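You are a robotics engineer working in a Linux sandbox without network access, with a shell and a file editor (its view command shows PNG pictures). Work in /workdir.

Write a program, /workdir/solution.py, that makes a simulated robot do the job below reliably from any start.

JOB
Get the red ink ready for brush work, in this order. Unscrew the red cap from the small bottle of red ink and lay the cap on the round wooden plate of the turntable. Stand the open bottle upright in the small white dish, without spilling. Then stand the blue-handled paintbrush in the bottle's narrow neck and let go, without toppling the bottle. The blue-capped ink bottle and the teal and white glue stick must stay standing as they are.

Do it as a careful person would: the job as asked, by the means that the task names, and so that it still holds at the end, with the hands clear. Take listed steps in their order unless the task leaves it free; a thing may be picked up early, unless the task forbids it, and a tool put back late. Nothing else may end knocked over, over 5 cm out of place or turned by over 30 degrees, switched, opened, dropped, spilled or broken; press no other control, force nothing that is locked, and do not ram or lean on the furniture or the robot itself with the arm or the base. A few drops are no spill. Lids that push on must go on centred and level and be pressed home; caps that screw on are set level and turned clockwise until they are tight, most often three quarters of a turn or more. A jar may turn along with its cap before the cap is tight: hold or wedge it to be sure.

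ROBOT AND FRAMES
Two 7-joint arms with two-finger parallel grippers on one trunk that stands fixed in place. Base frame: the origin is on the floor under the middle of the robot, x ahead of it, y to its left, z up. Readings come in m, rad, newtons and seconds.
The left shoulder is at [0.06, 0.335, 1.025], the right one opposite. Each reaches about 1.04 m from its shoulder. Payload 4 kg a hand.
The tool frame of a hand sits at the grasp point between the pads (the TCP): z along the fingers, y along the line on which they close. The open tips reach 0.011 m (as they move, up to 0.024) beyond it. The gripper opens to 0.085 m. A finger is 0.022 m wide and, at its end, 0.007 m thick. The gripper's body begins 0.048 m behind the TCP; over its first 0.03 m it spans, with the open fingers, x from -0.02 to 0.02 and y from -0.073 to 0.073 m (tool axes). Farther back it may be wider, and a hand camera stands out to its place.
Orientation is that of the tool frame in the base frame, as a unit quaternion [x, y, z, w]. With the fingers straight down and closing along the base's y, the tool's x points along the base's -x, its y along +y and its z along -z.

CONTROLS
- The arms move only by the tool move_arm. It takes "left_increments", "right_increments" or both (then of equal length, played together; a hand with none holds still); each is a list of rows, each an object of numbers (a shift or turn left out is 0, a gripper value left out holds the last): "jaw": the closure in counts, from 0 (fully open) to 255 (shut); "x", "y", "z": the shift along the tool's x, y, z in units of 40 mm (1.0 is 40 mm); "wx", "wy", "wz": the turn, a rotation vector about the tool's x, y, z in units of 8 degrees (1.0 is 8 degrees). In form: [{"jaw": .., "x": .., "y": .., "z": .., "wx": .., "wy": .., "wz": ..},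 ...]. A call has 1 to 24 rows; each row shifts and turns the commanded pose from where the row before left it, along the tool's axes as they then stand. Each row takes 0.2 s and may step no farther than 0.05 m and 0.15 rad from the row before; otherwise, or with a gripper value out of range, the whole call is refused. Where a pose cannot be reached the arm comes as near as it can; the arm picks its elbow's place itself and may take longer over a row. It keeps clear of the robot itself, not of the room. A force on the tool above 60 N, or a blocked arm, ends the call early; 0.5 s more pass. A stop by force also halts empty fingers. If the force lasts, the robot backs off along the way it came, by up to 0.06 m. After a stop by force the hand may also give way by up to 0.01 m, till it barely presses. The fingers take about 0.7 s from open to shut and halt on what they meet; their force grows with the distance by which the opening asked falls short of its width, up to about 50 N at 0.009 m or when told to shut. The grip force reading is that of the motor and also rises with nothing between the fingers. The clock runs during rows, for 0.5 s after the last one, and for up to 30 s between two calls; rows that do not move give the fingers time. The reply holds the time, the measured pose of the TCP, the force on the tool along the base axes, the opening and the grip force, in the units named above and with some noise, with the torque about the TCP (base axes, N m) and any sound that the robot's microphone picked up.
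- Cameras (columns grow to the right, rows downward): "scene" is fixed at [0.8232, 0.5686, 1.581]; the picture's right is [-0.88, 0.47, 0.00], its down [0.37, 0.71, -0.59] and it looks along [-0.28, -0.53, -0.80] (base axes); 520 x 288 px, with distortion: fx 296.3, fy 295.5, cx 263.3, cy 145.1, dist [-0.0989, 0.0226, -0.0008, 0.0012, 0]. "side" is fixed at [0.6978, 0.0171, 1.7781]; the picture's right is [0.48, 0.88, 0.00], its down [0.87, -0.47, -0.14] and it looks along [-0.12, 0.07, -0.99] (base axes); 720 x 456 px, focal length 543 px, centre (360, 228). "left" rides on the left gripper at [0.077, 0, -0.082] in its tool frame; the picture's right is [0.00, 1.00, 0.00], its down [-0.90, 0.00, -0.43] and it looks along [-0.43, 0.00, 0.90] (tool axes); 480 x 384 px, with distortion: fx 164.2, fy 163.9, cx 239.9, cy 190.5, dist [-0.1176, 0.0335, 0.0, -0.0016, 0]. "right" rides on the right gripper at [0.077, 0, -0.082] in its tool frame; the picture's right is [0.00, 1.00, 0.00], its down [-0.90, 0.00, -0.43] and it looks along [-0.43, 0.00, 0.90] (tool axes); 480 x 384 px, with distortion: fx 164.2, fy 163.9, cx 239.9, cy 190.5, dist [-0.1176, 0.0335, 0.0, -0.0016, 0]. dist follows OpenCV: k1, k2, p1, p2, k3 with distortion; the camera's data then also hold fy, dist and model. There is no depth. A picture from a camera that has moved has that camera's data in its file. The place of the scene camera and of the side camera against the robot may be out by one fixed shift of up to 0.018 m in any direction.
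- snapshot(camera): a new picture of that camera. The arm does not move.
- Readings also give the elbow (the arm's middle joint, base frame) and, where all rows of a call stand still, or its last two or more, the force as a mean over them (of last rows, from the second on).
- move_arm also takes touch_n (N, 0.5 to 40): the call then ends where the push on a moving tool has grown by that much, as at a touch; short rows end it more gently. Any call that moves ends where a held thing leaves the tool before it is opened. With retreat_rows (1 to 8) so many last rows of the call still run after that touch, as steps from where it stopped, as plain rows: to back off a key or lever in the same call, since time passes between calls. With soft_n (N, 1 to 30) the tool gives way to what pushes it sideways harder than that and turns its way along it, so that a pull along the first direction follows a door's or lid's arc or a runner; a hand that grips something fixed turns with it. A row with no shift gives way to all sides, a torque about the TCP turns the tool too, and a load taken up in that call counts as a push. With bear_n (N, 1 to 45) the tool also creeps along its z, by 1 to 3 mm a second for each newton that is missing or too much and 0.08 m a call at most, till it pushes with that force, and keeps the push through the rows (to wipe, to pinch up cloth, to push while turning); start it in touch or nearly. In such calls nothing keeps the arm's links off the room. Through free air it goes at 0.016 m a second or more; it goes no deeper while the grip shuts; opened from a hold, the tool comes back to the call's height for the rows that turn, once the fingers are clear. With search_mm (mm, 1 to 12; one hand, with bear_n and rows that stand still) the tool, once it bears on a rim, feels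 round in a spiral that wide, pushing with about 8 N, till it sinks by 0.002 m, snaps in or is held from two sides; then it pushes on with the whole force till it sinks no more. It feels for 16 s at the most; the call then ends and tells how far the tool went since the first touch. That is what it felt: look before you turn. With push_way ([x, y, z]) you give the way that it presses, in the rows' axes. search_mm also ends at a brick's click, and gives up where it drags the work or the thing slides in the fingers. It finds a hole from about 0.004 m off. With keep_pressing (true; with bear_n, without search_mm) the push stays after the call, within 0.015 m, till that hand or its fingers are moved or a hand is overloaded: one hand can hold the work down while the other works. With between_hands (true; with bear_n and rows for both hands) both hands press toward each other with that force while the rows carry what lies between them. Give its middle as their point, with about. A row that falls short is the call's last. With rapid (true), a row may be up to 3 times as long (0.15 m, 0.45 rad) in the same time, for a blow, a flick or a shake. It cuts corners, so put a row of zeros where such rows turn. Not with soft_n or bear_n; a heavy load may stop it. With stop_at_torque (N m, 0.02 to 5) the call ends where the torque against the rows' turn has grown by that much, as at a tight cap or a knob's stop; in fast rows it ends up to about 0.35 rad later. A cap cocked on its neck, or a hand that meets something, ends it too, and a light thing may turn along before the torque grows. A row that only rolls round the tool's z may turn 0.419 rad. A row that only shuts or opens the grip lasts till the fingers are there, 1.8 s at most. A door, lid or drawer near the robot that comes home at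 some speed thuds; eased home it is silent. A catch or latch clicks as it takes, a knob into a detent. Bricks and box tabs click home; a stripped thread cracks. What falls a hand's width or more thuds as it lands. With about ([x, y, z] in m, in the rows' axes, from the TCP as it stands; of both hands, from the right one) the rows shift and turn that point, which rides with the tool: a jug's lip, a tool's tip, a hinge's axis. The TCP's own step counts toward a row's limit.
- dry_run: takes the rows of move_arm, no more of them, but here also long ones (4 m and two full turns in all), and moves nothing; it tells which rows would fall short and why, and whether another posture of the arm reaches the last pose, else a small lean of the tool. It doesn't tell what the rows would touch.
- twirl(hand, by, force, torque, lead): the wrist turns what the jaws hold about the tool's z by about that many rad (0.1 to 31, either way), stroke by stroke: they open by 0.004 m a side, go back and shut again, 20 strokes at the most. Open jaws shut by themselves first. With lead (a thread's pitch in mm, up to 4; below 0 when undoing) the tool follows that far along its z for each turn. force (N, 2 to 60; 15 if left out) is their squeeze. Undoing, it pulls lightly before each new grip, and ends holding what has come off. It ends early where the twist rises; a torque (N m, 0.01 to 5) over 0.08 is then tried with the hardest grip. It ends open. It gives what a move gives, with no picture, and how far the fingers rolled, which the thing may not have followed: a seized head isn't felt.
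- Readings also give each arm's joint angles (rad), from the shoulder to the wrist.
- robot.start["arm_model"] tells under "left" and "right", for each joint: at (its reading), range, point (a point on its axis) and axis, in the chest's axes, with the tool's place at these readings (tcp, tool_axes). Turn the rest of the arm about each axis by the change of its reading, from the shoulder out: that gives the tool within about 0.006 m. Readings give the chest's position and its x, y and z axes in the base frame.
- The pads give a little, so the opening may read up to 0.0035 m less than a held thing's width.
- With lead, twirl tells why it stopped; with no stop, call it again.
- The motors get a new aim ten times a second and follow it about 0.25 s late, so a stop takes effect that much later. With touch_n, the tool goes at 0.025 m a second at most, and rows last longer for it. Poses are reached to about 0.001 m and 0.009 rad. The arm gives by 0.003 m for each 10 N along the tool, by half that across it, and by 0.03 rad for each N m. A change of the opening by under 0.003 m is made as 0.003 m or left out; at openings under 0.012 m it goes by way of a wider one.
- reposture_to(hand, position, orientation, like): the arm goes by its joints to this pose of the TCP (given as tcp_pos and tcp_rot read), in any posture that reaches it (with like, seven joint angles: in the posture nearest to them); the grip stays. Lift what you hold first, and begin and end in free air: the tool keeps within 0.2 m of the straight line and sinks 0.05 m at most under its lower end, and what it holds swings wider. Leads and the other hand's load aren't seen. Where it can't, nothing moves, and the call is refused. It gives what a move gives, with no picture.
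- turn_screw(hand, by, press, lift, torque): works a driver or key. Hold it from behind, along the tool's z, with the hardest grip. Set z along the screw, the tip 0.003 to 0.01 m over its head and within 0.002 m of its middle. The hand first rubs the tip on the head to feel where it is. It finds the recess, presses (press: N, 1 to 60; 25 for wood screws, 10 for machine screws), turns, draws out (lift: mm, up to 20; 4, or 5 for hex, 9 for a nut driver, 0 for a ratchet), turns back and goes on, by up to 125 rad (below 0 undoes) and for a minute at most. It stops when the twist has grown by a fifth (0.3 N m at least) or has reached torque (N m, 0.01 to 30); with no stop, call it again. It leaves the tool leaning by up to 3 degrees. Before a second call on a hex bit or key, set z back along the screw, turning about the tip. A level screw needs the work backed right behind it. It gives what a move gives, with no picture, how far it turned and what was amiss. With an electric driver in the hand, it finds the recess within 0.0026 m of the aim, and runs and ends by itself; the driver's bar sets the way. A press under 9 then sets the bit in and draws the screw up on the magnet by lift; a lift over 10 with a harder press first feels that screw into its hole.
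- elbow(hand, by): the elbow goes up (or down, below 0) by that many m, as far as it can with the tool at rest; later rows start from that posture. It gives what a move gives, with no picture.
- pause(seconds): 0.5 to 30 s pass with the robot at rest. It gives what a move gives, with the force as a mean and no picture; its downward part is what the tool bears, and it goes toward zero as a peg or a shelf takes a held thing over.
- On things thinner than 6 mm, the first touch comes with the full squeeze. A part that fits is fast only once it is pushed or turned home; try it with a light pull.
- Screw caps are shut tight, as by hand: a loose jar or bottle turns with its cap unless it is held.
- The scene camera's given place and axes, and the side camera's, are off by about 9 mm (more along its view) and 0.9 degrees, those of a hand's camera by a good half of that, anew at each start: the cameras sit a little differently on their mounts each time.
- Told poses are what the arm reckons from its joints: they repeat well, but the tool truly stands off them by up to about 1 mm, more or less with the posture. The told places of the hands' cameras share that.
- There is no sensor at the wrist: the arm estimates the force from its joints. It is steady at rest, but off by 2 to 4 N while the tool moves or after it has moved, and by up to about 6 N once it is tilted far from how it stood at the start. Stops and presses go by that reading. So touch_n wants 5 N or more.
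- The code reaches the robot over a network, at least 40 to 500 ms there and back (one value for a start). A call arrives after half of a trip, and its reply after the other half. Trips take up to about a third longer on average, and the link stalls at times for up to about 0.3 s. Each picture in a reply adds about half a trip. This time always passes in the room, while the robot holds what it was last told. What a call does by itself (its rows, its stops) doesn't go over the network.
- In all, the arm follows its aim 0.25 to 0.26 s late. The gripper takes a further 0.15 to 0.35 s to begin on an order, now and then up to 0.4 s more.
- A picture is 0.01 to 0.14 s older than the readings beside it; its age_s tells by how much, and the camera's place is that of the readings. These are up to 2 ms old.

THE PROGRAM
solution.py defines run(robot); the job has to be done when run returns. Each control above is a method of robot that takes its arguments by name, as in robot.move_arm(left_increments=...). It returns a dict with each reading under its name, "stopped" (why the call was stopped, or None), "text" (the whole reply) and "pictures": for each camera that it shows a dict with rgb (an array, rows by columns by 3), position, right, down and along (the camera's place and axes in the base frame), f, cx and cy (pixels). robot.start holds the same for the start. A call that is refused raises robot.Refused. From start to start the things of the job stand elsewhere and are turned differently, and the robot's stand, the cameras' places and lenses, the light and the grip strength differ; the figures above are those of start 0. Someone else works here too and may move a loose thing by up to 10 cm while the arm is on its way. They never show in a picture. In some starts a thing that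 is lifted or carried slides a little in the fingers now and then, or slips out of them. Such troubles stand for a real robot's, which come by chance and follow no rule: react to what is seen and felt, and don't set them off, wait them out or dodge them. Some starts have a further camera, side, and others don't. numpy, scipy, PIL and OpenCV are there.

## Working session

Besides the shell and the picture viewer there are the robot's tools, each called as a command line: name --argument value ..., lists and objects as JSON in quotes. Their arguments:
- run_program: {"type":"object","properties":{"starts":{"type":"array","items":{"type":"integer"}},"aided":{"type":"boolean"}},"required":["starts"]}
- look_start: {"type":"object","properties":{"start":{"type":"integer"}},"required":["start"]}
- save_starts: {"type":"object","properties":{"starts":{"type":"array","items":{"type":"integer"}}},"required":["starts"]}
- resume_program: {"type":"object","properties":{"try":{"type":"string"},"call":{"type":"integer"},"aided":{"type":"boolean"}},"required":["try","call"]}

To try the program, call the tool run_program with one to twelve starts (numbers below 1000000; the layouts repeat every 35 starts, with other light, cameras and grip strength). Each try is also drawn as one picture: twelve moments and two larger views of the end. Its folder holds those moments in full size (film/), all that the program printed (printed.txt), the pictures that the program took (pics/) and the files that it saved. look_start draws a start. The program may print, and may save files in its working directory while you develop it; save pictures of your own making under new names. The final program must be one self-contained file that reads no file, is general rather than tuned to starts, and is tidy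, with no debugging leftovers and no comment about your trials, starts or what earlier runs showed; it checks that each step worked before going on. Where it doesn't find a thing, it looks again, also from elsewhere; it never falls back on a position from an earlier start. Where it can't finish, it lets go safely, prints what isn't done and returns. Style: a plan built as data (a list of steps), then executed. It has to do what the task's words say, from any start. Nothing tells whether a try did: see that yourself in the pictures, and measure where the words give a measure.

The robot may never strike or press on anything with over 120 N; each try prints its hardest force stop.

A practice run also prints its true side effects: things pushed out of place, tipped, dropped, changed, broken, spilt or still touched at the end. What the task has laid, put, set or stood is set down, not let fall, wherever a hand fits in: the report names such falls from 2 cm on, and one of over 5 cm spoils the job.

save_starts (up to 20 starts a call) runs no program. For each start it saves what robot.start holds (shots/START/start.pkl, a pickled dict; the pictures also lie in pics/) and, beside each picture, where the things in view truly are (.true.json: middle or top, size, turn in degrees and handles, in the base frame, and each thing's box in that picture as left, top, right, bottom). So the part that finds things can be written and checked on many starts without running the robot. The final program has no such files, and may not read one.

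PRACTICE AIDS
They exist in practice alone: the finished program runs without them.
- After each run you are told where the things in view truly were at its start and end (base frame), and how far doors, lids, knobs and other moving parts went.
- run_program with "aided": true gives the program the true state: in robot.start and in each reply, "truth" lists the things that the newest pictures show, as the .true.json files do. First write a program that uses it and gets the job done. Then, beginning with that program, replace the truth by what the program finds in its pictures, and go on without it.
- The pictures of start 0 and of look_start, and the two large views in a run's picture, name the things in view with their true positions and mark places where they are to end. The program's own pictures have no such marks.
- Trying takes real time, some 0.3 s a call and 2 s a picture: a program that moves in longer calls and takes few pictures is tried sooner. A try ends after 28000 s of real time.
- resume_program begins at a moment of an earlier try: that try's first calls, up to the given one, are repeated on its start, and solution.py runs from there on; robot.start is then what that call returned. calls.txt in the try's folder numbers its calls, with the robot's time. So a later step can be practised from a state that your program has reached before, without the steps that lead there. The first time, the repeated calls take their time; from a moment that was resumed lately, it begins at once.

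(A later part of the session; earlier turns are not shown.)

View /workdir/dev/s1.png

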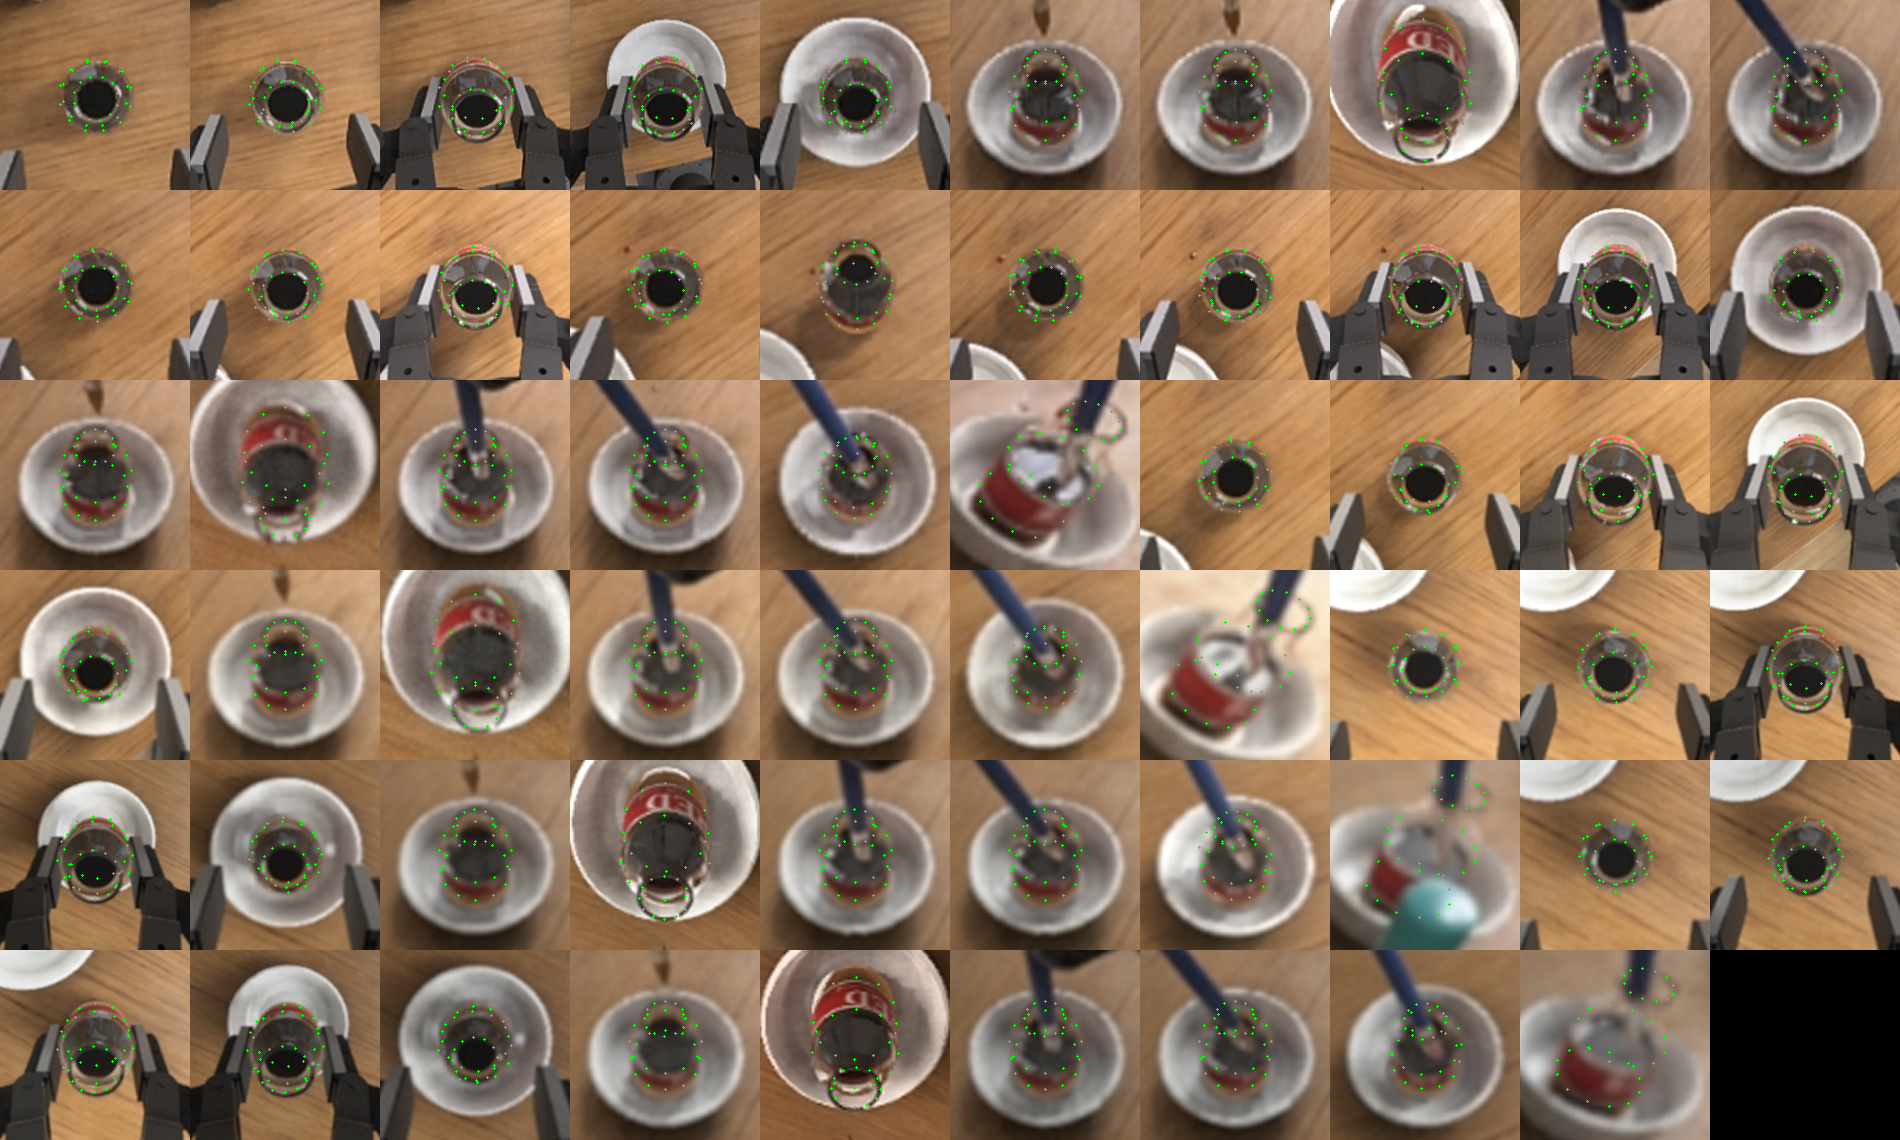

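```bash
cd /workdir/dev && wc -l src/* *.py && cat src/0_head.py src/1_geometry.py src/2_vision.py
```

```text
    45 src/0_head.py
    84 src/1_geometry.py
    64 src/2_vision.py
   140 src/3_arm.py
   186 src/4_job.py
   428 src/5_steps.py
    66 calib.py
     9 cam.py
   947 core.py
    15 crops.py
    23 feas.py
    91 hook_aided.py
    98 hook_tmp.py
    27 kin.py
    34 lib0.py
    12 logs.py
    15 sheet.py
    12 stats.py
    44 stats2.py
    19 t1.py
    22 t1b.py
     8 t2.py
     9 tr.py
  2398 total
"""Get the red ink ready for brush work.

The hand cameras are calibrated on the table's grain and find the things. The left hand
stands the closed bottle where both hands reach it, the right hand holds it, and the left
unscrews the cap and lays it on the turntable. The left hand then stands the bottle in the
dish, and the right hand stands the brush in its neck.

Lengths are in metres and angles in degrees. A pose is [x, y, z, heading, lean]: the fingers
lean from straight down toward the heading and close along a level line; the camera is on
the side of the heading. A thing's place is the middle of its foot.
"""
from collections import namedtuple
from functools import lru_cache
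from itertools import product

import cv2
import numpy as np
from scipy.optimize import least_squares
from scipy.spatial import ConvexHull, cKDTree
from scipy.spatial.transform import Rotation

UP = np.array([0.0, 0.0, 1.0])

# Round things, as (radius, height) from the foot upward.
PROFILES = {
    "closed bottle": [(0.0205, 0.0), (0.0205, 0.034), (0.016, 0.046), (0.016, 0.059)],
    "open bottle": [(0.0205, 0.0), (0.0205, 0.034), (0.0135, 0.045), (0.0135, 0.056)],
    "blue bottle": [(0.0205, 0.0), (0.0205, 0.034), (0.016, 0.046), (0.016, 0.059)],
    "cap": [(0.016, 0.0), (0.016, 0.013)],
    "dish": [(0.03, 0.0), (0.045, 0.029)],
    "plate": [(0.106, 0.031), (0.106, 0.045)],
    "glue stick": [(0.0125, 0.0), (0.0125, 0.097)],
}
CAP_SEAT = 0.046        # the cap's foot above the bottle's
NECK_TOP = 0.056
DISH_FLOOR = 0.007
PLATE_TOP = 0.045
BRUSH_LENGTH = 0.19
BRUSH_RADIUS = 0.0055
BRUSH_HEAD = 0.04       # ferrule and bristles


class Trouble(Exception):
    """A step did not go as it should; it may be tried again."""


# ------------------------------------------------------------------ geometry

def unit(vector):
    return vector / np.linalg.norm(vector)


def apart(a, b):
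    """Level distance between two places."""
    return float(np.linalg.norm(a[:2] - b[:2]))


def bearing(vector):
    return float(np.degrees(np.arctan2(vector[1], vector[0])))


def axes(pose):
    """The tool's axes, as columns, at one pose or at several."""
    angles = np.asarray(pose)[..., 3:] * [1, -1]
    return Rotation.from_euler("ZY", angles, degrees=True).as_matrix() * [1, -1, -1]


def pose_with(tool_point, place, heading, lean):
    """The pose that brings a point of the tool to a place."""
    pose = np.r_[place, heading, lean]
    pose[:3] -= axes(pose) @ tool_point
    return pose


def shifted(pose, shift):
    return pose + np.r_[shift, 0, 0]


def backed(pose, distance):
    """The pose drawn back along the fingers."""
    return shifted(pose, -distance * axes(pose)[:, 2])


def between(path, step, turn):
    """Poses along a path, past its first one, at most a step and a turn apart."""
    poses = []
    for a, b in zip(path, path[1:]):
        count = max(np.linalg.norm(b[:3] - a[:3]) / step, np.linalg.norm(b[3:] - a[3:]) / turn, 1)
        poses.extend(np.linspace(a, b, int(np.ceil(count)) + 1)[1:])
    return np.array(poses)


def rings(profile, count=24):
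    """Points round a round thing whose foot is at the origin."""
    angles = np.linspace(0, 2 * np.pi, count, endpoint=False)
    return np.array([(r * np.cos(a), r * np.sin(a), h) for r, h in profile for a in angles])


def hand_boxes(opening):
    """The hand's outline in the tool frame, as boxes given by their x, y and z spans."""
    gap = opening / 2
    wide = max(0.062, gap + 0.031)
    finger = [((-0.011, 0.011), (gap, gap + 0.008), (-0.016, 0.022)),
              ((-0.014, 0.014), (gap, gap + 0.024), (-0.03, -0.014))]
    return finger + [(x, (-y[1], -y[0]), z) for x, y, z in finger] + [
        ((-0.02, 0.02), (-wide, wide), (-0.09, -0.03)),
        ((-0.037, 0.037), (-0.037, 0.037), (-0.13, -0.08)),
        ((-0.052, -0.037), (-0.017, 0.017), (-0.12, -0.08)),
        ((0.04, 0.092), (-0.015, 0.015), (-0.113, -0.076)),
        ((-0.04, 0.08), (-0.045, 0.045), (-0.175, -0.13)),
        ((-0.042, 0.042), (-0.042, 0.042), (-0.35, -0.175))]


@lru_cache(maxsize=None)
def hand_points(opening_mm):
    """Points on the hand's outline in the tool frame."""
    points = []
    for box in hand_boxes(opening_mm / 1000):
        spacing = 0.012 if box[2][1] > -0.1 else 0.024
        ticks = [np.linspace(low, high, int((high - low) / spacing) + 2) for low, high in box]
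        points += [p for p in product(*ticks) if any(v in span for v, span in zip(p, box))]
    return np.array(points)


def placed(points, poses):
    """Points of the tool in the base frame, for all the poses together."""
    poses = np.atleast_2d(poses)
    return (points @ axes(poses).transpose(0, 2, 1) + poses[:, None, :3]).reshape(-1, 3)


# ------------------------------------------------------------------ pictures

class View:
    """A picture with its camera, corrected by a mount's shift and turn in the camera's axes."""

    def __init__(self, picture, mount=None):
        self.picture = picture
        self.rgb = np.asarray(picture["rgb"])
        self.lens = np.array([[picture["f"], 0, picture["cx"]],
                              [0, picture.get("fy", picture["f"]), picture["cy"]], [0, 0, 1.0]])
        self.dist = np.array(picture.get("dist", np.zeros(5)), float)
        self.correct(np.zeros(6) if mount is None else mount)

    def correct(self, mount):
        told = np.column_stack([self.picture[key] for key in ("right", "down", "along")])
        self.eye = self.picture["position"] + told @ mount[:3]
        self.axes = told @ Rotation.from_rotvec(mount[3:]).as_matrix()

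    def project(self, points):
        local = (points - self.eye) @ self.axes
        depth = np.maximum(local[..., 2], 1e-4)
        x, y = local[..., 0] / depth, local[..., 1] / depth
        k1, k2, p1, p2, k3 = self.dist
        r2 = x * x + y * y
        radial = 1 + k1 * r2 + k2 * r2 ** 2 + k3 * r2 ** 3
        u = x * radial + 2 * p1 * x * y + p2 * (r2 + 2 * x * x)
        v = y * radial + p1 * (r2 + 2 * y * y) + 2 * p2 * x * y
        return np.clip(np.stack([u, v], -1) * self.lens.diagonal()[:2] + self.lens[:2, 2], -1e4, 1e4)

    def sample(self, image, points):
        """An image's values where a 2-D array of points shows; 0 outside the picture."""
        pixels = self.project(points).astype(np.float32)
        return cv2.remap(image, pixels[..., 0], pixels[..., 1], cv2.INTER_LINEAR)


def grid(xs, ys, z):
    return np.stack(np.broadcast_arrays(xs[:, None], ys[None, :], z), -1)


def blur(image, sigma):
    return cv2.GaussianBlur(image, (0, 0), sigma)


def table_height(views, low, high):
    """The height of the level plane on which the views agree best."""
    xs, ys = np.arange(0.55, 0.95, 0.004), np.arange(-0.45, 0.45, 0.004)
    layers = []
    for view in views:
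        light = np.log(view.rgb.astype(np.float32) + 10)
        layers.append(np.dstack([light[..., 0] - light[..., 2], view.rgb.max(axis=2) > 90]).astype(np.float32))

    def agreement(z):
        details = []
        for view, layer in zip(views, layers):
            tint, lit = cv2.split(view.sample(layer, grid(xs, ys, z)))
            lit = (cv2.erode(lit, np.ones((3, 3))) > 0.9).astype(np.float32)
            fine, coarse = (blur(tint * lit, s) / (blur(lit, s) + 1e-4) for s in (2, 10))
            detail = ((fine - coarse) * lit).ravel()
            details.append(detail / (np.linalg.norm(detail) + 1e-9))
        return np.linalg.norm(np.sum(details, axis=0))

    return float(max(np.arange(low, high, 0.005), key=agreement))
```

```bash
cd /workdir/dev && cat src/3_arm.py src/4_job.py
```

```text
# ------------------------------------------------------------------ arms

# What a hand holds: its grip width, and its foot (a brush's tip) and outline in the tool frame.
Load = namedtuple("Load", "name width foot points")

WRIST = np.array([0.0, 0.0, -0.31])
WRIST_RANGE = (0.335, 0.715)    # from the shoulder
FULL_OPENING = 0.085


class Arm:
    """One arm, moved by poses. The two arms share one dict of the newest readings."""

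    def __init__(self, robot, readings, name):
        self.robot, self.readings, self.name = robot, readings, name
        self.side = 1 if name == "left" else -1
        model = readings["arm_model"][name]
        chest = np.array(readings["chest axes"]).T
        self.shoulder = readings["chest position"] + chest @ model["point"][1]
        self.heading = np.degrees(model["at"][6]) * model["axis"][6][2]
        self.load = None

    def read(self, key):
        return np.array(self.readings[f"{self.name}_{key}"])

    @property
    def place(self):
        return self.read("tcp_pos")

    @property
    def frame(self):
        return Rotation.from_quat(self.read("tcp_rot")).as_matrix()

    @property
    def opening(self):
        return float(self.read("grip_width"))

    @property
    def pose(self):
        x, y, z = self.frame.T
        turn = (bearing(y) + 90 - self.heading + 180) % 360 - 180
        return np.r_[self.place, self.heading + turn, np.degrees(np.arctan2(x[2], -z[2]))]

    def outline(self, opening=None):
        """The hand and its load in the tool frame."""
        points = hand_points(round(1000 * (self.opening if opening is None else opening)))
        return points if self.load is None else np.r_[points, self.load.points]

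    def rows(self, poses):
        place, frame, rows = self.place, self.frame, []
        for pose in poses:
            shift = frame.T @ (pose[:3] - place) / 0.04
            turn = Rotation.from_matrix(frame.T @ axes(pose)).as_rotvec(degrees=True) / 8
            rows.append(dict(zip(("x", "y", "z", "wx", "wy", "wz"), np.r_[shift, turn].tolist())))
            place, frame = pose[:3], axes(pose)
        return rows

    def spans(self, poses):
        """Whether the arm's length suits all these poses."""
        lengths = np.linalg.norm(placed(WRIST[None], poses) - self.shoulder, axis=1)
        return WRIST_RANGE[0] <= lengths.min() and lengths.max() <= WRIST_RANGE[1]

    def can_follow(self, path):
        rows = self.rows(between([self.pose, *path], 0.2, 35))
        try:
            reply = self.robot.dry_run(**{f"{self.name}_increments": rows})
        except self.robot.Refused:
            return False
        return "every row is in reach" in reply["text"]

    def play(self, rows, **options):
        """Runs rows and tells whether they were stopped."""
        reply = self.robot.move_arm(**{f"{self.name}_increments": rows}, **options)
        self.readings.update(reply)
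        return bool(reply["stopped"])

    def check_load(self):
        if self.load is not None and self.opening < 0.6 * self.load.width:
            name, self.load = self.load.name, None
            raise Trouble(f"the {name} slipped out of the {self.name} hand")

    def move(self, *path, step=0.03, touch=None):
        """Follows a path. With touch (N) it stops at a contact, and tells whether it did."""
        poses = between([self.pose, *path], step, 7)
        options = {"touch_n": touch} if touch else {}
        for first in range(0, len(poses), 24):
            part = poses[first:first + 24]
            stopped = self.play(self.rows(part), **options)
            self.heading = part[len(part) // 2, 3]
            self.check_load()
            if stopped and touch:
                return True
            if stopped or np.linalg.norm(self.place - part[-1, :3]) > 0.012:
                raise Trouble(f"the {self.name} hand did not get where it was sent")
        return False

    def settle(self, pose):
        """Goes to a pose nearby, to within a millimetre."""
        if np.linalg.norm(self.place - pose[:3]) > 0.001:
            self.move(pose, step=0.01)

    def nudge(self, rise, turn=0):
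        """Lifts and turns a hand that points straight down, from the pose that it was last told.
        Unlike move, this takes no notice of how far a fixed thing in its grip deflects it."""
        count = int(np.ceil(max(abs(rise) / 0.002, abs(turn) / 7.5)))
        stopped = self.play([{"z": -rise / count / 0.04, "wz": -turn / count / 8}] * count)
        self.heading += turn
        if stopped:
            raise Trouble(f"the {self.name} hand was stopped")

    def open(self, opening):
        self.load = None
        if abs(self.opening - opening) > 0.002:
            self.play([{"jaw": round(255 * (1 - opening / FULL_OPENING))}])

    def shut(self):
        """Shuts the fingers and tells the width of what they hold."""
        self.play([{"jaw": 255}])
        return self.opening

    def hold(self, name, foot, points):
        """Notes what the fingers hold, by its foot and outline in the base frame."""
        self.load = Load(name, self.opening, (foot - self.place) @ self.frame,
                         (points - self.place) @ self.frame)

    def feel_toward(self, pose, sure):
        """Moves toward a pose till the hand touches, and tells how far short of it that was.
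        A touch more than `sure` short counts only if it comes twice."""
        way, last = unit(self.place - pose[:3]), None
        for _ in range(6):
            if not self.move(pose, step=0.003, touch=5):
                return 0.0
            short = float((self.place - pose[:3]) @ way)
            if short < sure or (last is not None and last - short < 0.002):
                break
            last = short
            self.move(shifted(pose, (short + 0.004) * way))
        return short


# ------------------------------------------------------------------ the room and ways through it

# One way to do something: its cost, the poses that it needs and the least gap that it leaves.
Option = namedtuple("Option", "cost poses gap")

ROOMY = 0.018           # a gap that is wide enough
TIGHT = 0.003           # the least gap that will do
CAMERA = np.array([0.077, 0.0, -0.082])

# Poses of the left hand, with heights above the table; the right hand's are mirrored.
PARKED = (0.45, 0.42, 0.27, 0, 20)
LOOKOUTS = [(0.60, 0.16, 0.19, -180, 0), (0.64, 0.14, 0.17, -90, 0), (0.66, 0.06, 0.16, -35, 45),
            (0.66, 0.15, 0.18, 0, 20), (0.70, 0.27, 0.17, 25, 35)]


class Job:
    """What is known of the room, and how the hands look and move in it."""

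    def __init__(self, robot):
        self.robot = robot
        readings = dict(robot.start)
        self.left, self.right = Arm(robot, readings, "left"), Arm(robot, readings, "right")
        self.mounts = {}        # each hand camera's correction
        self.table = table_height([View(readings["pictures"][name])
                                   for name in ("left", "right", "scene")], 0.6, 0.92)
        self.things = {}        # places by name; for the brush, its tip and its end
        self.ground = []        # points known to lie over the table
        self.checked = False

    def other(self, arm):
        return self.right if arm is self.left else self.left

    def held(self, name):
        return any(arm.load and arm.load.name == name for arm in (self.left, self.right))

    def station(self, arm, pose):
        return np.array(pose) * [1, arm.side, 1, arm.side, 1] + [0, 0, self.table, 0, 0]

    # -- room

    def gap(self, points, skip=()):
        """The least distance from these points to the things that stand or lie about."""
        posts = []
        for name, place in self.things.items():
            if name in skip or self.held(name):
                continue
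            if name == "brush":
                posts += [(x, y, 0.008, z + 0.006) for x, y, z in np.linspace(*place, 14)]
            else:
                posts += [(*place[:2], max(r0, r1), place[2] + h1)
                          for (r0, _), (r1, h1) in zip(PROFILES[name], PROFILES[name][1:])]
        least = 0.05
        for x, y, radius, top in posts:
            near = points[points[:, 2] < top + least]
            if len(near):
                out, above = np.hypot(near[:, 0] - x, near[:, 1] - y) - radius, near[:, 2] - top
                corner = (out > 0) & (above > 0)
                least = min(least, np.where(corner, np.hypot(out, above), np.maximum(out, above)).min())
        return float(least)

    def room(self, arm, poses):
        """The least gap that a hand and its load leave to the things, the table and the other hand."""
        other = self.other(arm)
        points = placed(arm.outline(), poses)
        to_hand = cKDTree(placed(other.outline(), other.pose)).query(points, distance_upper_bound=0.06)[0]
        return min(self.gap(points), points[:, 2].min() - self.table, to_hand.min() - 0.005)

    def choose(self, arm, options, what):
        """The poses of the roomiest option within reach; among roomy ones, of the cheapest."""
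        fit = sorted((o for o in options if o.gap > TIGHT),
                     key=lambda o: o.cost - 200 * min(o.gap, ROOMY))
        for option in fit[:40]:
            if arm.can_follow(option.poses):
                return option.poses
        raise Trouble(f"the {arm.name} hand has no room or no reach {what}")

    def travel(self, arm, goal):
        """Goes to a pose round or over whatever is in the way. A load stays low and goes slowly."""
        start = arm.pose
        ends = min(self.room(arm, start), self.room(arm, goal))
        across = np.cross(unit(goal[:3] - start[:3] + [1e-6, 0, 0]), UP)
        routes = [[goal]]
        for lift, swerve in product((0, 0.02, 0.05, 0.1, 0.15), (0, 0.04, -0.04, 0.08, -0.08, 0.14, -0.14)):
            top = max(start[2], goal[2]) + lift
            a, b = shifted(start, (top - start[2]) * UP), shifted(goal, (top - goal[2]) * UP)
            routes.append([a, shifted((a + b) / 2, swerve * across), b, goal])

        def cost(route):
            corners = np.array([start, *route])[:, :3]
            length = np.linalg.norm(np.diff(corners, axis=0), axis=1).sum()
            return length + (5 * corners[:, 2].max() if arm.load else 0)

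        routes.sort(key=cost)
        for margin in (ROOMY, ROOMY / 2, TIGHT):
            for route in routes:
                poses = between([start, *route], 0.012, 6)
                if self.room(arm, poses) >= min(margin, ends - 0.002) and arm.can_follow(route):
                    arm.move(*route, step=0.015 if arm.load else 0.03)
                    arm.settle(goal)
                    return
        raise Trouble(f"the {arm.name} hand finds no free way")

    def park(self, arm):
        goal = self.station(arm, PARKED)
        if np.linalg.norm(arm.place - goal[:3]) > 0.02:
            self.travel(arm, goal)

    def rise(self, arm):
        """Lifts an empty hand straight up till it is above the things."""
        height = self.table + 0.15 - arm.place[2]
        if height > 0:
            arm.move(shifted(arm.pose, height * UP))

    # -- looking

    def look(self, arm):
        picture = self.robot.snapshot(camera=arm.name)["pictures"][arm.name]
        return View(picture, self.mounts.get(arm.name))

    def watch(self, arm, target, heading, slant, distance):
        """Looks at a point from about that heading, slant from the vertical and distance."""
        options = []
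        for turn, tip, back in product(range(-60, 61, 15), (-20, -10, 0, 10), (0, 0.04, 0.08)):
            way = axes([0, 0, 0, heading + turn, slant + tip])[:, 2]
            pose = pose_with(CAMERA, target - (distance + back) * way, heading + turn, slant + tip + 10)
            if arm.spans(pose):
                cost = abs(turn) / 60 + abs(tip) / 40 + back * 6
                options.append(Option(cost, [pose], self.room(arm, pose) - 0.012))
        self.travel(arm, self.choose(arm, options, "to look")[0])
        return self.look(arm)

    def toward(self, arm, place):
        return bearing(place - arm.shoulder)

    def middle(self, name):
        return np.atleast_2d(self.things[name]).mean(axis=0)

    def note(self, name, view):
        """Looks for a thing in a picture, keeps its place and tells whether it was there."""
        found = self.find(name, view)
        if found is not None:
            self.things[name] = found
        return found is not None

    def find(self, name, view):
        raise NotImplementedError

    def refresh(self, view):
        """Keeps up with the things that are only in the way."""
        for name in list(self.things):
            if not self.held(name):
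                self.note(name, view)

    def seek(self, name, arm):
        """Looks for a thing where it was, then all over the table, with each hand that is free."""
        for seeker in (arm, self.other(arm)):
            if seeker.load:
                continue
            self.rise(seeker)
            if not self.other(seeker).load:
                self.rise(self.other(seeker))
                self.park(self.other(seeker))
            for lookout in [None] * (name in self.things) + LOOKOUTS[::-1]:
                try:
                    if lookout is None:
                        place = self.middle(name)
                        view = self.watch(seeker, place, self.toward(seeker, place), 20, 0.26)
                    else:
                        self.travel(seeker, self.station(seeker, lookout))
                        view = self.look(seeker)
                except Trouble:
                    continue
                if self.note(name, view):
                    if seeker is not arm:
                        self.park(seeker)
                    return
        raise Trouble(f"the {name} is nowhere to be seen")

    def stays(self, name, arm, within):
        """Looks from where the hand is. True if the thing is still within that much of its place."""
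        before = self.things[name]
        view = self.look(arm)
        self.refresh(view)
        return self.note(name, view) and np.abs(self.things[name] - before).max() < within
```

```bash
cd /workdir/dev && cat src/5_steps.py
```

```text
# ------------------------------------------------------------------ taking and setting down

# How a thing is gripped: the tool's z that comes to the thing's axis, the height there, the
# opening on the way in, the widths that a good grip reads, and the leans, the best one first.
Grip = namedtuple("Grip", "depth height opening widths leans")

BY_CAP = Grip(0.0185, 0.052, 0.052, (0.028, 0.035), (25, 15, 35, 45))
BY_BODY = Grip(0.0175, 0.02, 0.06, (0.037, 0.044), (20, 10, 28, 36, 44))
FROM_SIDE = Grip(0.011, 0.021, 0.064, (0.037, 0.044), (66,))
LOOSE_CAP = Grip(0.0185, 0.006, 0.052, (0.01, 0.035), (10, 0, 20, 30))
BY_HANDLE = Grip(0.0185, 0.0, 0.026, (0.005, 0.013), (35, 25, 45))

STANDOFF = 0.075
STROKE = 60
PITCH = 0.003
BRUSH_GRIP = 0.115      # from the tip
BRUSH_LEAN = 4          # away from the hand, so that it comes to rest on the far side


def grip_pose(grip, place, heading, lean):
    return pose_with(grip.depth * UP, place + grip.height * UP, heading, lean)


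def grip_option(job, arm, name, grip, pose, cost):
    poses = [backed(pose, STANDOFF), pose]
    if not arm.spans(poses):
        return Option(cost, poses, -1)
    swept = placed(arm.outline(grip.opening), np.linspace(*poses, 4))
    return Option(cost, poses, job.gap(swept, skip=[name]))


def from_above(job, arm, name, grip, goal):
    """Grips from above, best those whose lean also lets the hand reach a goal."""
    place = job.things[name]
    for (rank, lean), turn in product(enumerate(grip.leans), range(-60, 61, 10)):
        pose = grip_pose(grip, place, job.toward(arm, place) + turn, lean)
        later = grip_pose(grip, goal, job.toward(arm, goal), lean - 4)
        cost = 0.2 * rank + abs(turn) / 120 + (0 if arm.spans(later) else 5)
        yield grip_option(job, arm, name, grip, pose, cost)


def close_in(job, arm, name, grip, options, aim):
    """Brings the open fingers near a thing, looking on the way, and gives the pose to grip it.
    aim gives that pose for the thing's newest place and a chosen pose."""
    for _ in range(5):
        hover, pose = job.choose(arm, options(), f"to take the {name}")
        job.travel(arm, hover)
        arm.open(grip.opening)
        if job.stays(name, arm, 0.012):
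            pose = aim(pose)
            touched = arm.move(backed(pose, 0.035), step=0.01, touch=10)
            if not touched and job.stays(name, arm, 0.006):
                return aim(pose)
            arm.move(hover)
        job.seek(name, arm)
    raise Trouble(f"the {name} does not stay where it is seen")


def squeeze(arm, name, grip):
    """Shuts the fingers; if they don't hold the thing, they open and draw back."""
    if not grip.widths[0] < arm.shut() < grip.widths[1]:
        arm.open(grip.opening)
        arm.move(backed(arm.pose, STANDOFF))
        raise Trouble(f"the {arm.name} hand missed the {name}")


def take(job, arm, name, grip, options):
    """Grips a round thing where it stands."""
    pose = close_in(job, arm, name, grip, options,
                    lambda chosen: grip_pose(grip, job.things[name], *chosen[3:]))
    arm.settle(backed(pose, 0.035))
    if arm.feel_toward(pose, 0.003) > 0.005:
        arm.move(backed(pose, STANDOFF))
        raise Trouble(f"the {arm.name} hand met something on its way to the {name}")
    squeeze(arm, name, grip)
    job.note(name, job.look(arm))
    foot, closing = job.things[name], arm.frame[:, 1]
    foot = foot - closing * ((foot - arm.place) @ closing)
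    job.things[name] = foot
    arm.hold(name, foot, foot + rings(PROFILES[name]))


def lift(arm, height):
    arm.move(shifted(arm.pose, height * UP), step=0.008)


def set_down(job, arm, places, base, rise, opening):
    """Carries the load to the best of the places, sets it down and lets go. places() gives
    (cost, place) pairs on the thing named base, or on the table if that is None."""
    load, lean = arm.load, arm.pose[4]

    def options():
        for (cost, place), turn in product(places(), range(-70, 71, 10)):
            pose = pose_with(load.foot, place, job.toward(arm, place) + turn, lean)
            poses = [shifted(pose, rise * UP), pose]
            if arm.spans(poses):
                gap = job.gap(placed(arm.outline(opening), poses), skip=[base])
                yield Option(cost + abs(pose[3] - arm.pose[3]) / 120, poses, gap)

    for _ in range(5):
        hover, pose = job.choose(arm, options(), f"to set the {load.name} down")
        planned = job.things.get(base)
        job.travel(arm, hover)
        if base is None:
            break
        if job.stays(base, arm, 0.012):
            pose = shifted(pose, job.things[base] - planned)
            break
        if job.things[base] is planned:
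            job.seek(base, job.other(arm))
            job.park(job.other(arm))
    else:
        raise Trouble(f"the {base} does not stay where it is seen")
    arm.settle(shifted(pose, rise * UP))
    above = arm.feel_toward(shifted(pose, -0.008 * UP), 0.012) - 0.008
    if not -0.008 < above < 0.015:
        arm.move(shifted(pose, rise * UP), step=0.008)
        raise Trouble(f"the {load.name} did not come to rest where it should")
    job.things[load.name] = pose[:3] + axes(pose) @ load.foot
    arm.open(opening)
    lift(arm, STANDOFF)
    if not job.stays(load.name, arm, 0.008):
        job.seek(load.name, arm)


# ------------------------------------------------------------------ the steps

def survey(job):
    """Calibrates both hand cameras and finds the things."""
    job.travel(job.left, job.station(job.left, (*PARKED[:3], *LOOKOUTS[0][3:])))
    views = []
    for arm in (job.right, job.left):
        own = []
        for lookout in LOOKOUTS:
            job.travel(arm, job.station(arm, lookout))
            own.append(job.look(arm))
        views += own
        job.park(arm)
    for name in ("closed bottle", "blue bottle", "glue stick", "dish", "plate", "brush"):
        for view in views:
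            job.note(name, view)
    job.ground += [*job.things["brush"], *(job.things["plate"] + rings([(0.07, 0)], 8))]
    for name in ("closed bottle", "blue bottle", "glue stick", "dish"):
        job.ground += [*(job.things[name] + rings(PROFILES[name][:1], 8))]


def surveyed(job):
    return bool(job.ground)


def turning_pose(place, heading):
    return grip_pose(BY_CAP, place, heading, 0)


def holds(job, place):
    """The right hand's holds on a bottle at this place that leave the left hand room to turn the cap."""
    left, name = job.left, "closed bottle"
    if not left.spans([turning_pose(place + 0.01 * unit(place - left.shoulder), 0)]):
        return
    for heading in range(0, 101, 10):
        pose = grip_pose(FROM_SIDE, place, heading, FROM_SIDE.leans[0])
        option = grip_option(job, job.right, name, FROM_SIDE, pose, abs(heading - 45) / 100)
        if option.gap > TIGHT:
            turning = [turning_pose(place, heading + turn) for turn in (-STROKE / 2, 0, STROKE / 2)]
            gap = job.gap(placed(hand_points(round(1000 * BY_CAP.opening)), turning), skip=[name])
            yield option._replace(gap=min(option.gap, gap))


def free_spots(job, name, radius):
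    """Places on the table that keep clear of the other things."""
    hull = ConvexHull(np.array(job.ground)[:, :2])
    low, high = hull.min_bound, hull.max_bound
    for x, y in product(np.arange(low[0], high[0], 0.012), np.arange(low[1], high[1], 0.012)):
        place = np.array([x, y, job.table])
        if (hull.equations @ [x, y, 1]).max() < -0.01 and job.gap(place[None], skip=[name]) > radius + 0.02:
            yield place


def work_spot(job):
    """The best place for the bottle while it is opened."""
    here = job.things["closed bottle"]
    rated = [(option.cost + 2 * apart(place, here) - 200 * min(option.gap, ROOMY), place)
             for place in free_spots(job, "closed bottle", 0.0205)
             for option in holds(job, place) if option.gap > 2 * TIGHT]
    if not rated:
        raise Trouble("there is no place where both hands reach the bottle")
    return min(rated, key=lambda pair: pair[0])[1]


def bring_bottle(job):
    """Stands the closed bottle where both hands can work on it."""
    left, name = job.left, "closed bottle"
    job.park(job.right)
    if not left.load:
        spot = work_spot(job)
        take(job, left, name, BY_CAP, lambda: from_above(job, left, name, BY_CAP, spot))
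        lift(left, 0.015)
    spot = work_spot(job)
    set_down(job, left, lambda: [(0, spot)], None, 0.015, BY_CAP.opening)


def bottle_at_hand(job):
    if "open bottle" in job.things or job.right.load:
        return True
    return not job.left.load and any(o.gap > TIGHT for o in holds(job, job.things["closed bottle"]))


def cap_is_loose(job):
    """Pulls a little on the cap. If it still holds, the other hand comes along."""
    before = job.right.place[2]
    for pulls in (1, 2):
        job.left.nudge(0.005)
        if job.right.place[2] - before > 0.002:
            job.left.nudge(-0.005 * pulls)
            return False
    return True


def unscrew_cap(job):
    """The right hand holds the bottle while the left turns the cap off, stroke by stroke."""
    left, right, name = job.left, job.right, "closed bottle"
    if not right.load:
        job.park(left)
        take(job, right, name, FROM_SIDE, lambda: holds(job, job.things[name]))
    heading, foot = right.pose[3], job.things[name]
    pose = turning_pose(foot, heading - STROKE / 2)
    job.travel(left, shifted(pose, 0.09 * UP))
    left.open(BY_CAP.opening)
    job.look(left)
    left.move(shifted(pose, 0.025 * UP))
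    if left.feel_toward(pose, 0.003) > 0.005:
        raise Trouble("the left hand met something on its way to the cap")
    for stroke in range(20):
        squeeze(left, "cap", BY_CAP)
        climb = PITCH * STROKE / 360 if stroke < 8 else 0
        left.nudge(climb, STROKE)
        if cap_is_loose(job):
            break
        left.open(0.041)
        # Having let go, the hand rests over the cap's axis.
        pose = np.r_[left.place[:2], pose[2] + climb, pose[3:]]
        left.nudge(0, -STROKE)
        left.settle(pose)
    else:
        raise Trouble("the cap does not come off")
    cap = left.place - (BY_CAP.depth + BY_CAP.height - CAP_SEAT) * UP
    left.hold("cap", cap, cap + rings(PROFILES["cap"]))
    job.things["cap"], job.things["open bottle"] = cap, job.things.pop(name)
    right.load = right.load._replace(name="open bottle")
    lift(left, 0.025)
    right.open(FROM_SIDE.opening)
    right.move(backed(right.pose, STANDOFF))
    job.park(right)


def bottle_open(job):
    return "open bottle" in job.things


def lay_cap(job):
    left = job.left

    def places():
        offsets = np.r_[[np.zeros(3)], rings([(0.03, 0), (0.055, 0)], 6)]
        return [(20 * np.linalg.norm(o), job.things["plate"] + PLATE_TOP * UP + o) for o in offsets]

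    job.park(job.right)
    if not left.load:
        take(job, left, "cap", LOOSE_CAP, lambda: from_above(job, left, "cap", LOOSE_CAP, places()[0][1]))
        lift(left, 0.03)
    set_down(job, left, places, "plate", 0.02, LOOSE_CAP.opening)


def cap_on_plate(job):
    cap, plate = job.things["cap"], job.things["plate"]
    return not job.held("cap") and apart(cap, plate) < 0.09 and abs(cap[2] - plate[2] - PLATE_TOP) < 0.01


def stand_bottle(job):
    left, name = job.left, "open bottle"
    job.park(job.right)
    if not left.load:
        take(job, left, name, BY_BODY, lambda: from_above(job, left, name, BY_BODY, job.things["dish"]))
        lift(left, 0.02)
    set_down(job, left, lambda: [(0, job.things["dish"] + DISH_FLOOR * UP)], "dish", 0.034, 0.047)


def bottle_in_dish(job):
    return not job.held("open bottle") and apart(job.things["open bottle"], job.things["dish"]) < 0.008


def hold_brush(arm, brush):
    arm.hold("brush", brush[0], np.linspace(*brush, 20))


def take_brush(job):
    """Grips the lying brush by its handle, with its tip on the camera's side."""
    right = job.right

    def aim(chosen):
        tip, end = job.things["brush"]
        heading = chosen[3] + (bearing(tip - end) - chosen[3] + 180) % 360 - 180
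        return grip_pose(BY_HANDLE, tip + BRUSH_GRIP * unit(end - tip), heading, chosen[4])

    def options():
        return [grip_option(job, right, "brush", BY_HANDLE, aim([0, 0, 0, 20, lean]), 0.2 * rank)
                for rank, lean in enumerate(BY_HANDLE.leans)]

    pose = close_in(job, right, "brush", BY_HANDLE, options, aim)
    right.move(shifted(pose, 0.018 * UP), step=0.01)
    short = right.feel_toward(shifted(pose, -0.006 * UP), 0.014)
    if short > 0.015:
        right.move(backed(pose, STANDOFF))
        raise Trouble("the right hand met something on its way to the brush")
    lift(right, 0.0012)
    squeeze(right, "brush", BY_HANDLE)
    hold_brush(right, job.things["brush"])
    lift(right, 0.03)


def dip_pose(arm, neck, heading, depth):
    """The pose that has the held brush on a line through the neck, its tip that deep inside."""
    way = unit(arm.load.foot - arm.load.points[-1])
    lean = BRUSH_LEAN - np.degrees(np.arctan2(way[0], way[2]))
    return pose_with(arm.load.foot - depth * way, neck, heading, lean)


def stand_brush(job):
    left, right, name = job.left, job.right, "open bottle"
    if not right.load:
        job.park(left)
        take_brush(job)

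    def neck():
        return job.things[name] + NECK_TOP * UP

    def options():
        for heading in range(-210, -79, 10):
            poses = [dip_pose(right, neck(), heading, depth) for depth in (-0.025, 0.05)]
            if right.spans(poses):
                swept = placed(hand_points(40), [*poses, backed(poses[1], STANDOFF)])
                yield Option(abs(heading + 150) / 100, poses, job.gap(swept))

    hover = job.choose(right, options(), "to bring the brush to the bottle")[0]
    heading = hover[3]
    job.travel(right, hover)
    view = job.watch(left, neck() + 0.03 * UP, heading + 90, 40, 0.24)
    for _ in range(4):
        job.note(name, view)
        job.stays(name, right, 0.012)
        hold_brush(right, job.find_held(view, right))
        hover = dip_pose(right, neck(), heading, -0.025)
        if np.linalg.norm(hover[:3] - right.place) < 0.003 and abs(hover[4] - right.pose[4]) < 2:
            break
        job.travel(right, hover)
        view = job.look(left)
    right.settle(hover)
    short = right.feel_toward(dip_pose(right, neck(), heading, 0.062), 0.02)
    tip, end = job.find_held(job.look(left), right)
    miss = np.linalg.norm(np.cross(neck() - tip, unit(end - tip)))
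    if short > 0.028 or miss > 0.01:
        right.move(hover, step=0.006)
        raise Trouble("the brush did not go into the neck")
    right.open(0.016)
    right.open(0.036)
    right.move(backed(right.pose, STANDOFF + 0.01), step=0.012)
    job.things["brush"] = np.array([tip, end])
    view = job.look(left)
    job.note("brush", view)


def brush_in_bottle(job):
    tip, end = job.things["brush"]
    return not job.held("brush") and end[2] - tip[2] > 0.12 and apart(tip, job.things["open bottle"]) < 0.03


def withdraw(job):
    left = job.left
    job.park(job.right)
    for names, height in ((("open bottle", "dish", "brush"), 0.08), (("cap", "plate"), 0.0)):
        target = job.things[names[0]] + height * UP
        view = job.watch(left, target, job.toward(left, target), 35, 0.26)
        for name in names:
            job.note(name, view)
    job.park(left)
    job.checked = True


# ------------------------------------------------------------------ the plan

Step = namedtuple("Step", "what do done tries")

PLAN = [
    Step("find the things", survey, surveyed, 2),
    Step("stand the red ink where both hands reach it", bring_bottle, bottle_at_hand, 5),
    Step("unscrew the red cap", unscrew_cap, bottle_open, 4),
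    Step("lay the cap on the turntable's plate", lay_cap, cap_on_plate, 5),
    Step("stand the open bottle in the dish", stand_bottle, bottle_in_dish, 5),
    Step("stand the brush in the bottle's neck", stand_brush, brush_in_bottle, 6),
    Step("draw the hands back and check the work", withdraw, lambda job: job.checked, 3),
]


def regroup(job):
    """After trouble, brings the empty hands up out of the way."""
    for arm in (job.left, job.right):
        if not arm.load:
            job.rise(arm)


def run(robot):
    job = Job(robot)
    tries = {step: step.tries for step in PLAN}
    while True:
        step = next((step for step in PLAN if not step.done(job)), None)
        if step is None:
            print("The job is done.")
            return
        if not tries[step]:
            break
        tries[step] -= 1
        try:
            step.do(job)
        except (Trouble, robot.Refused) as trouble:
            print(f"While trying to {step.what}: {trouble}.")
            regroup(job)
    print("Not done: " + "; ".join(later.what for later in PLAN[PLAN.index(step):]) + ".")
```

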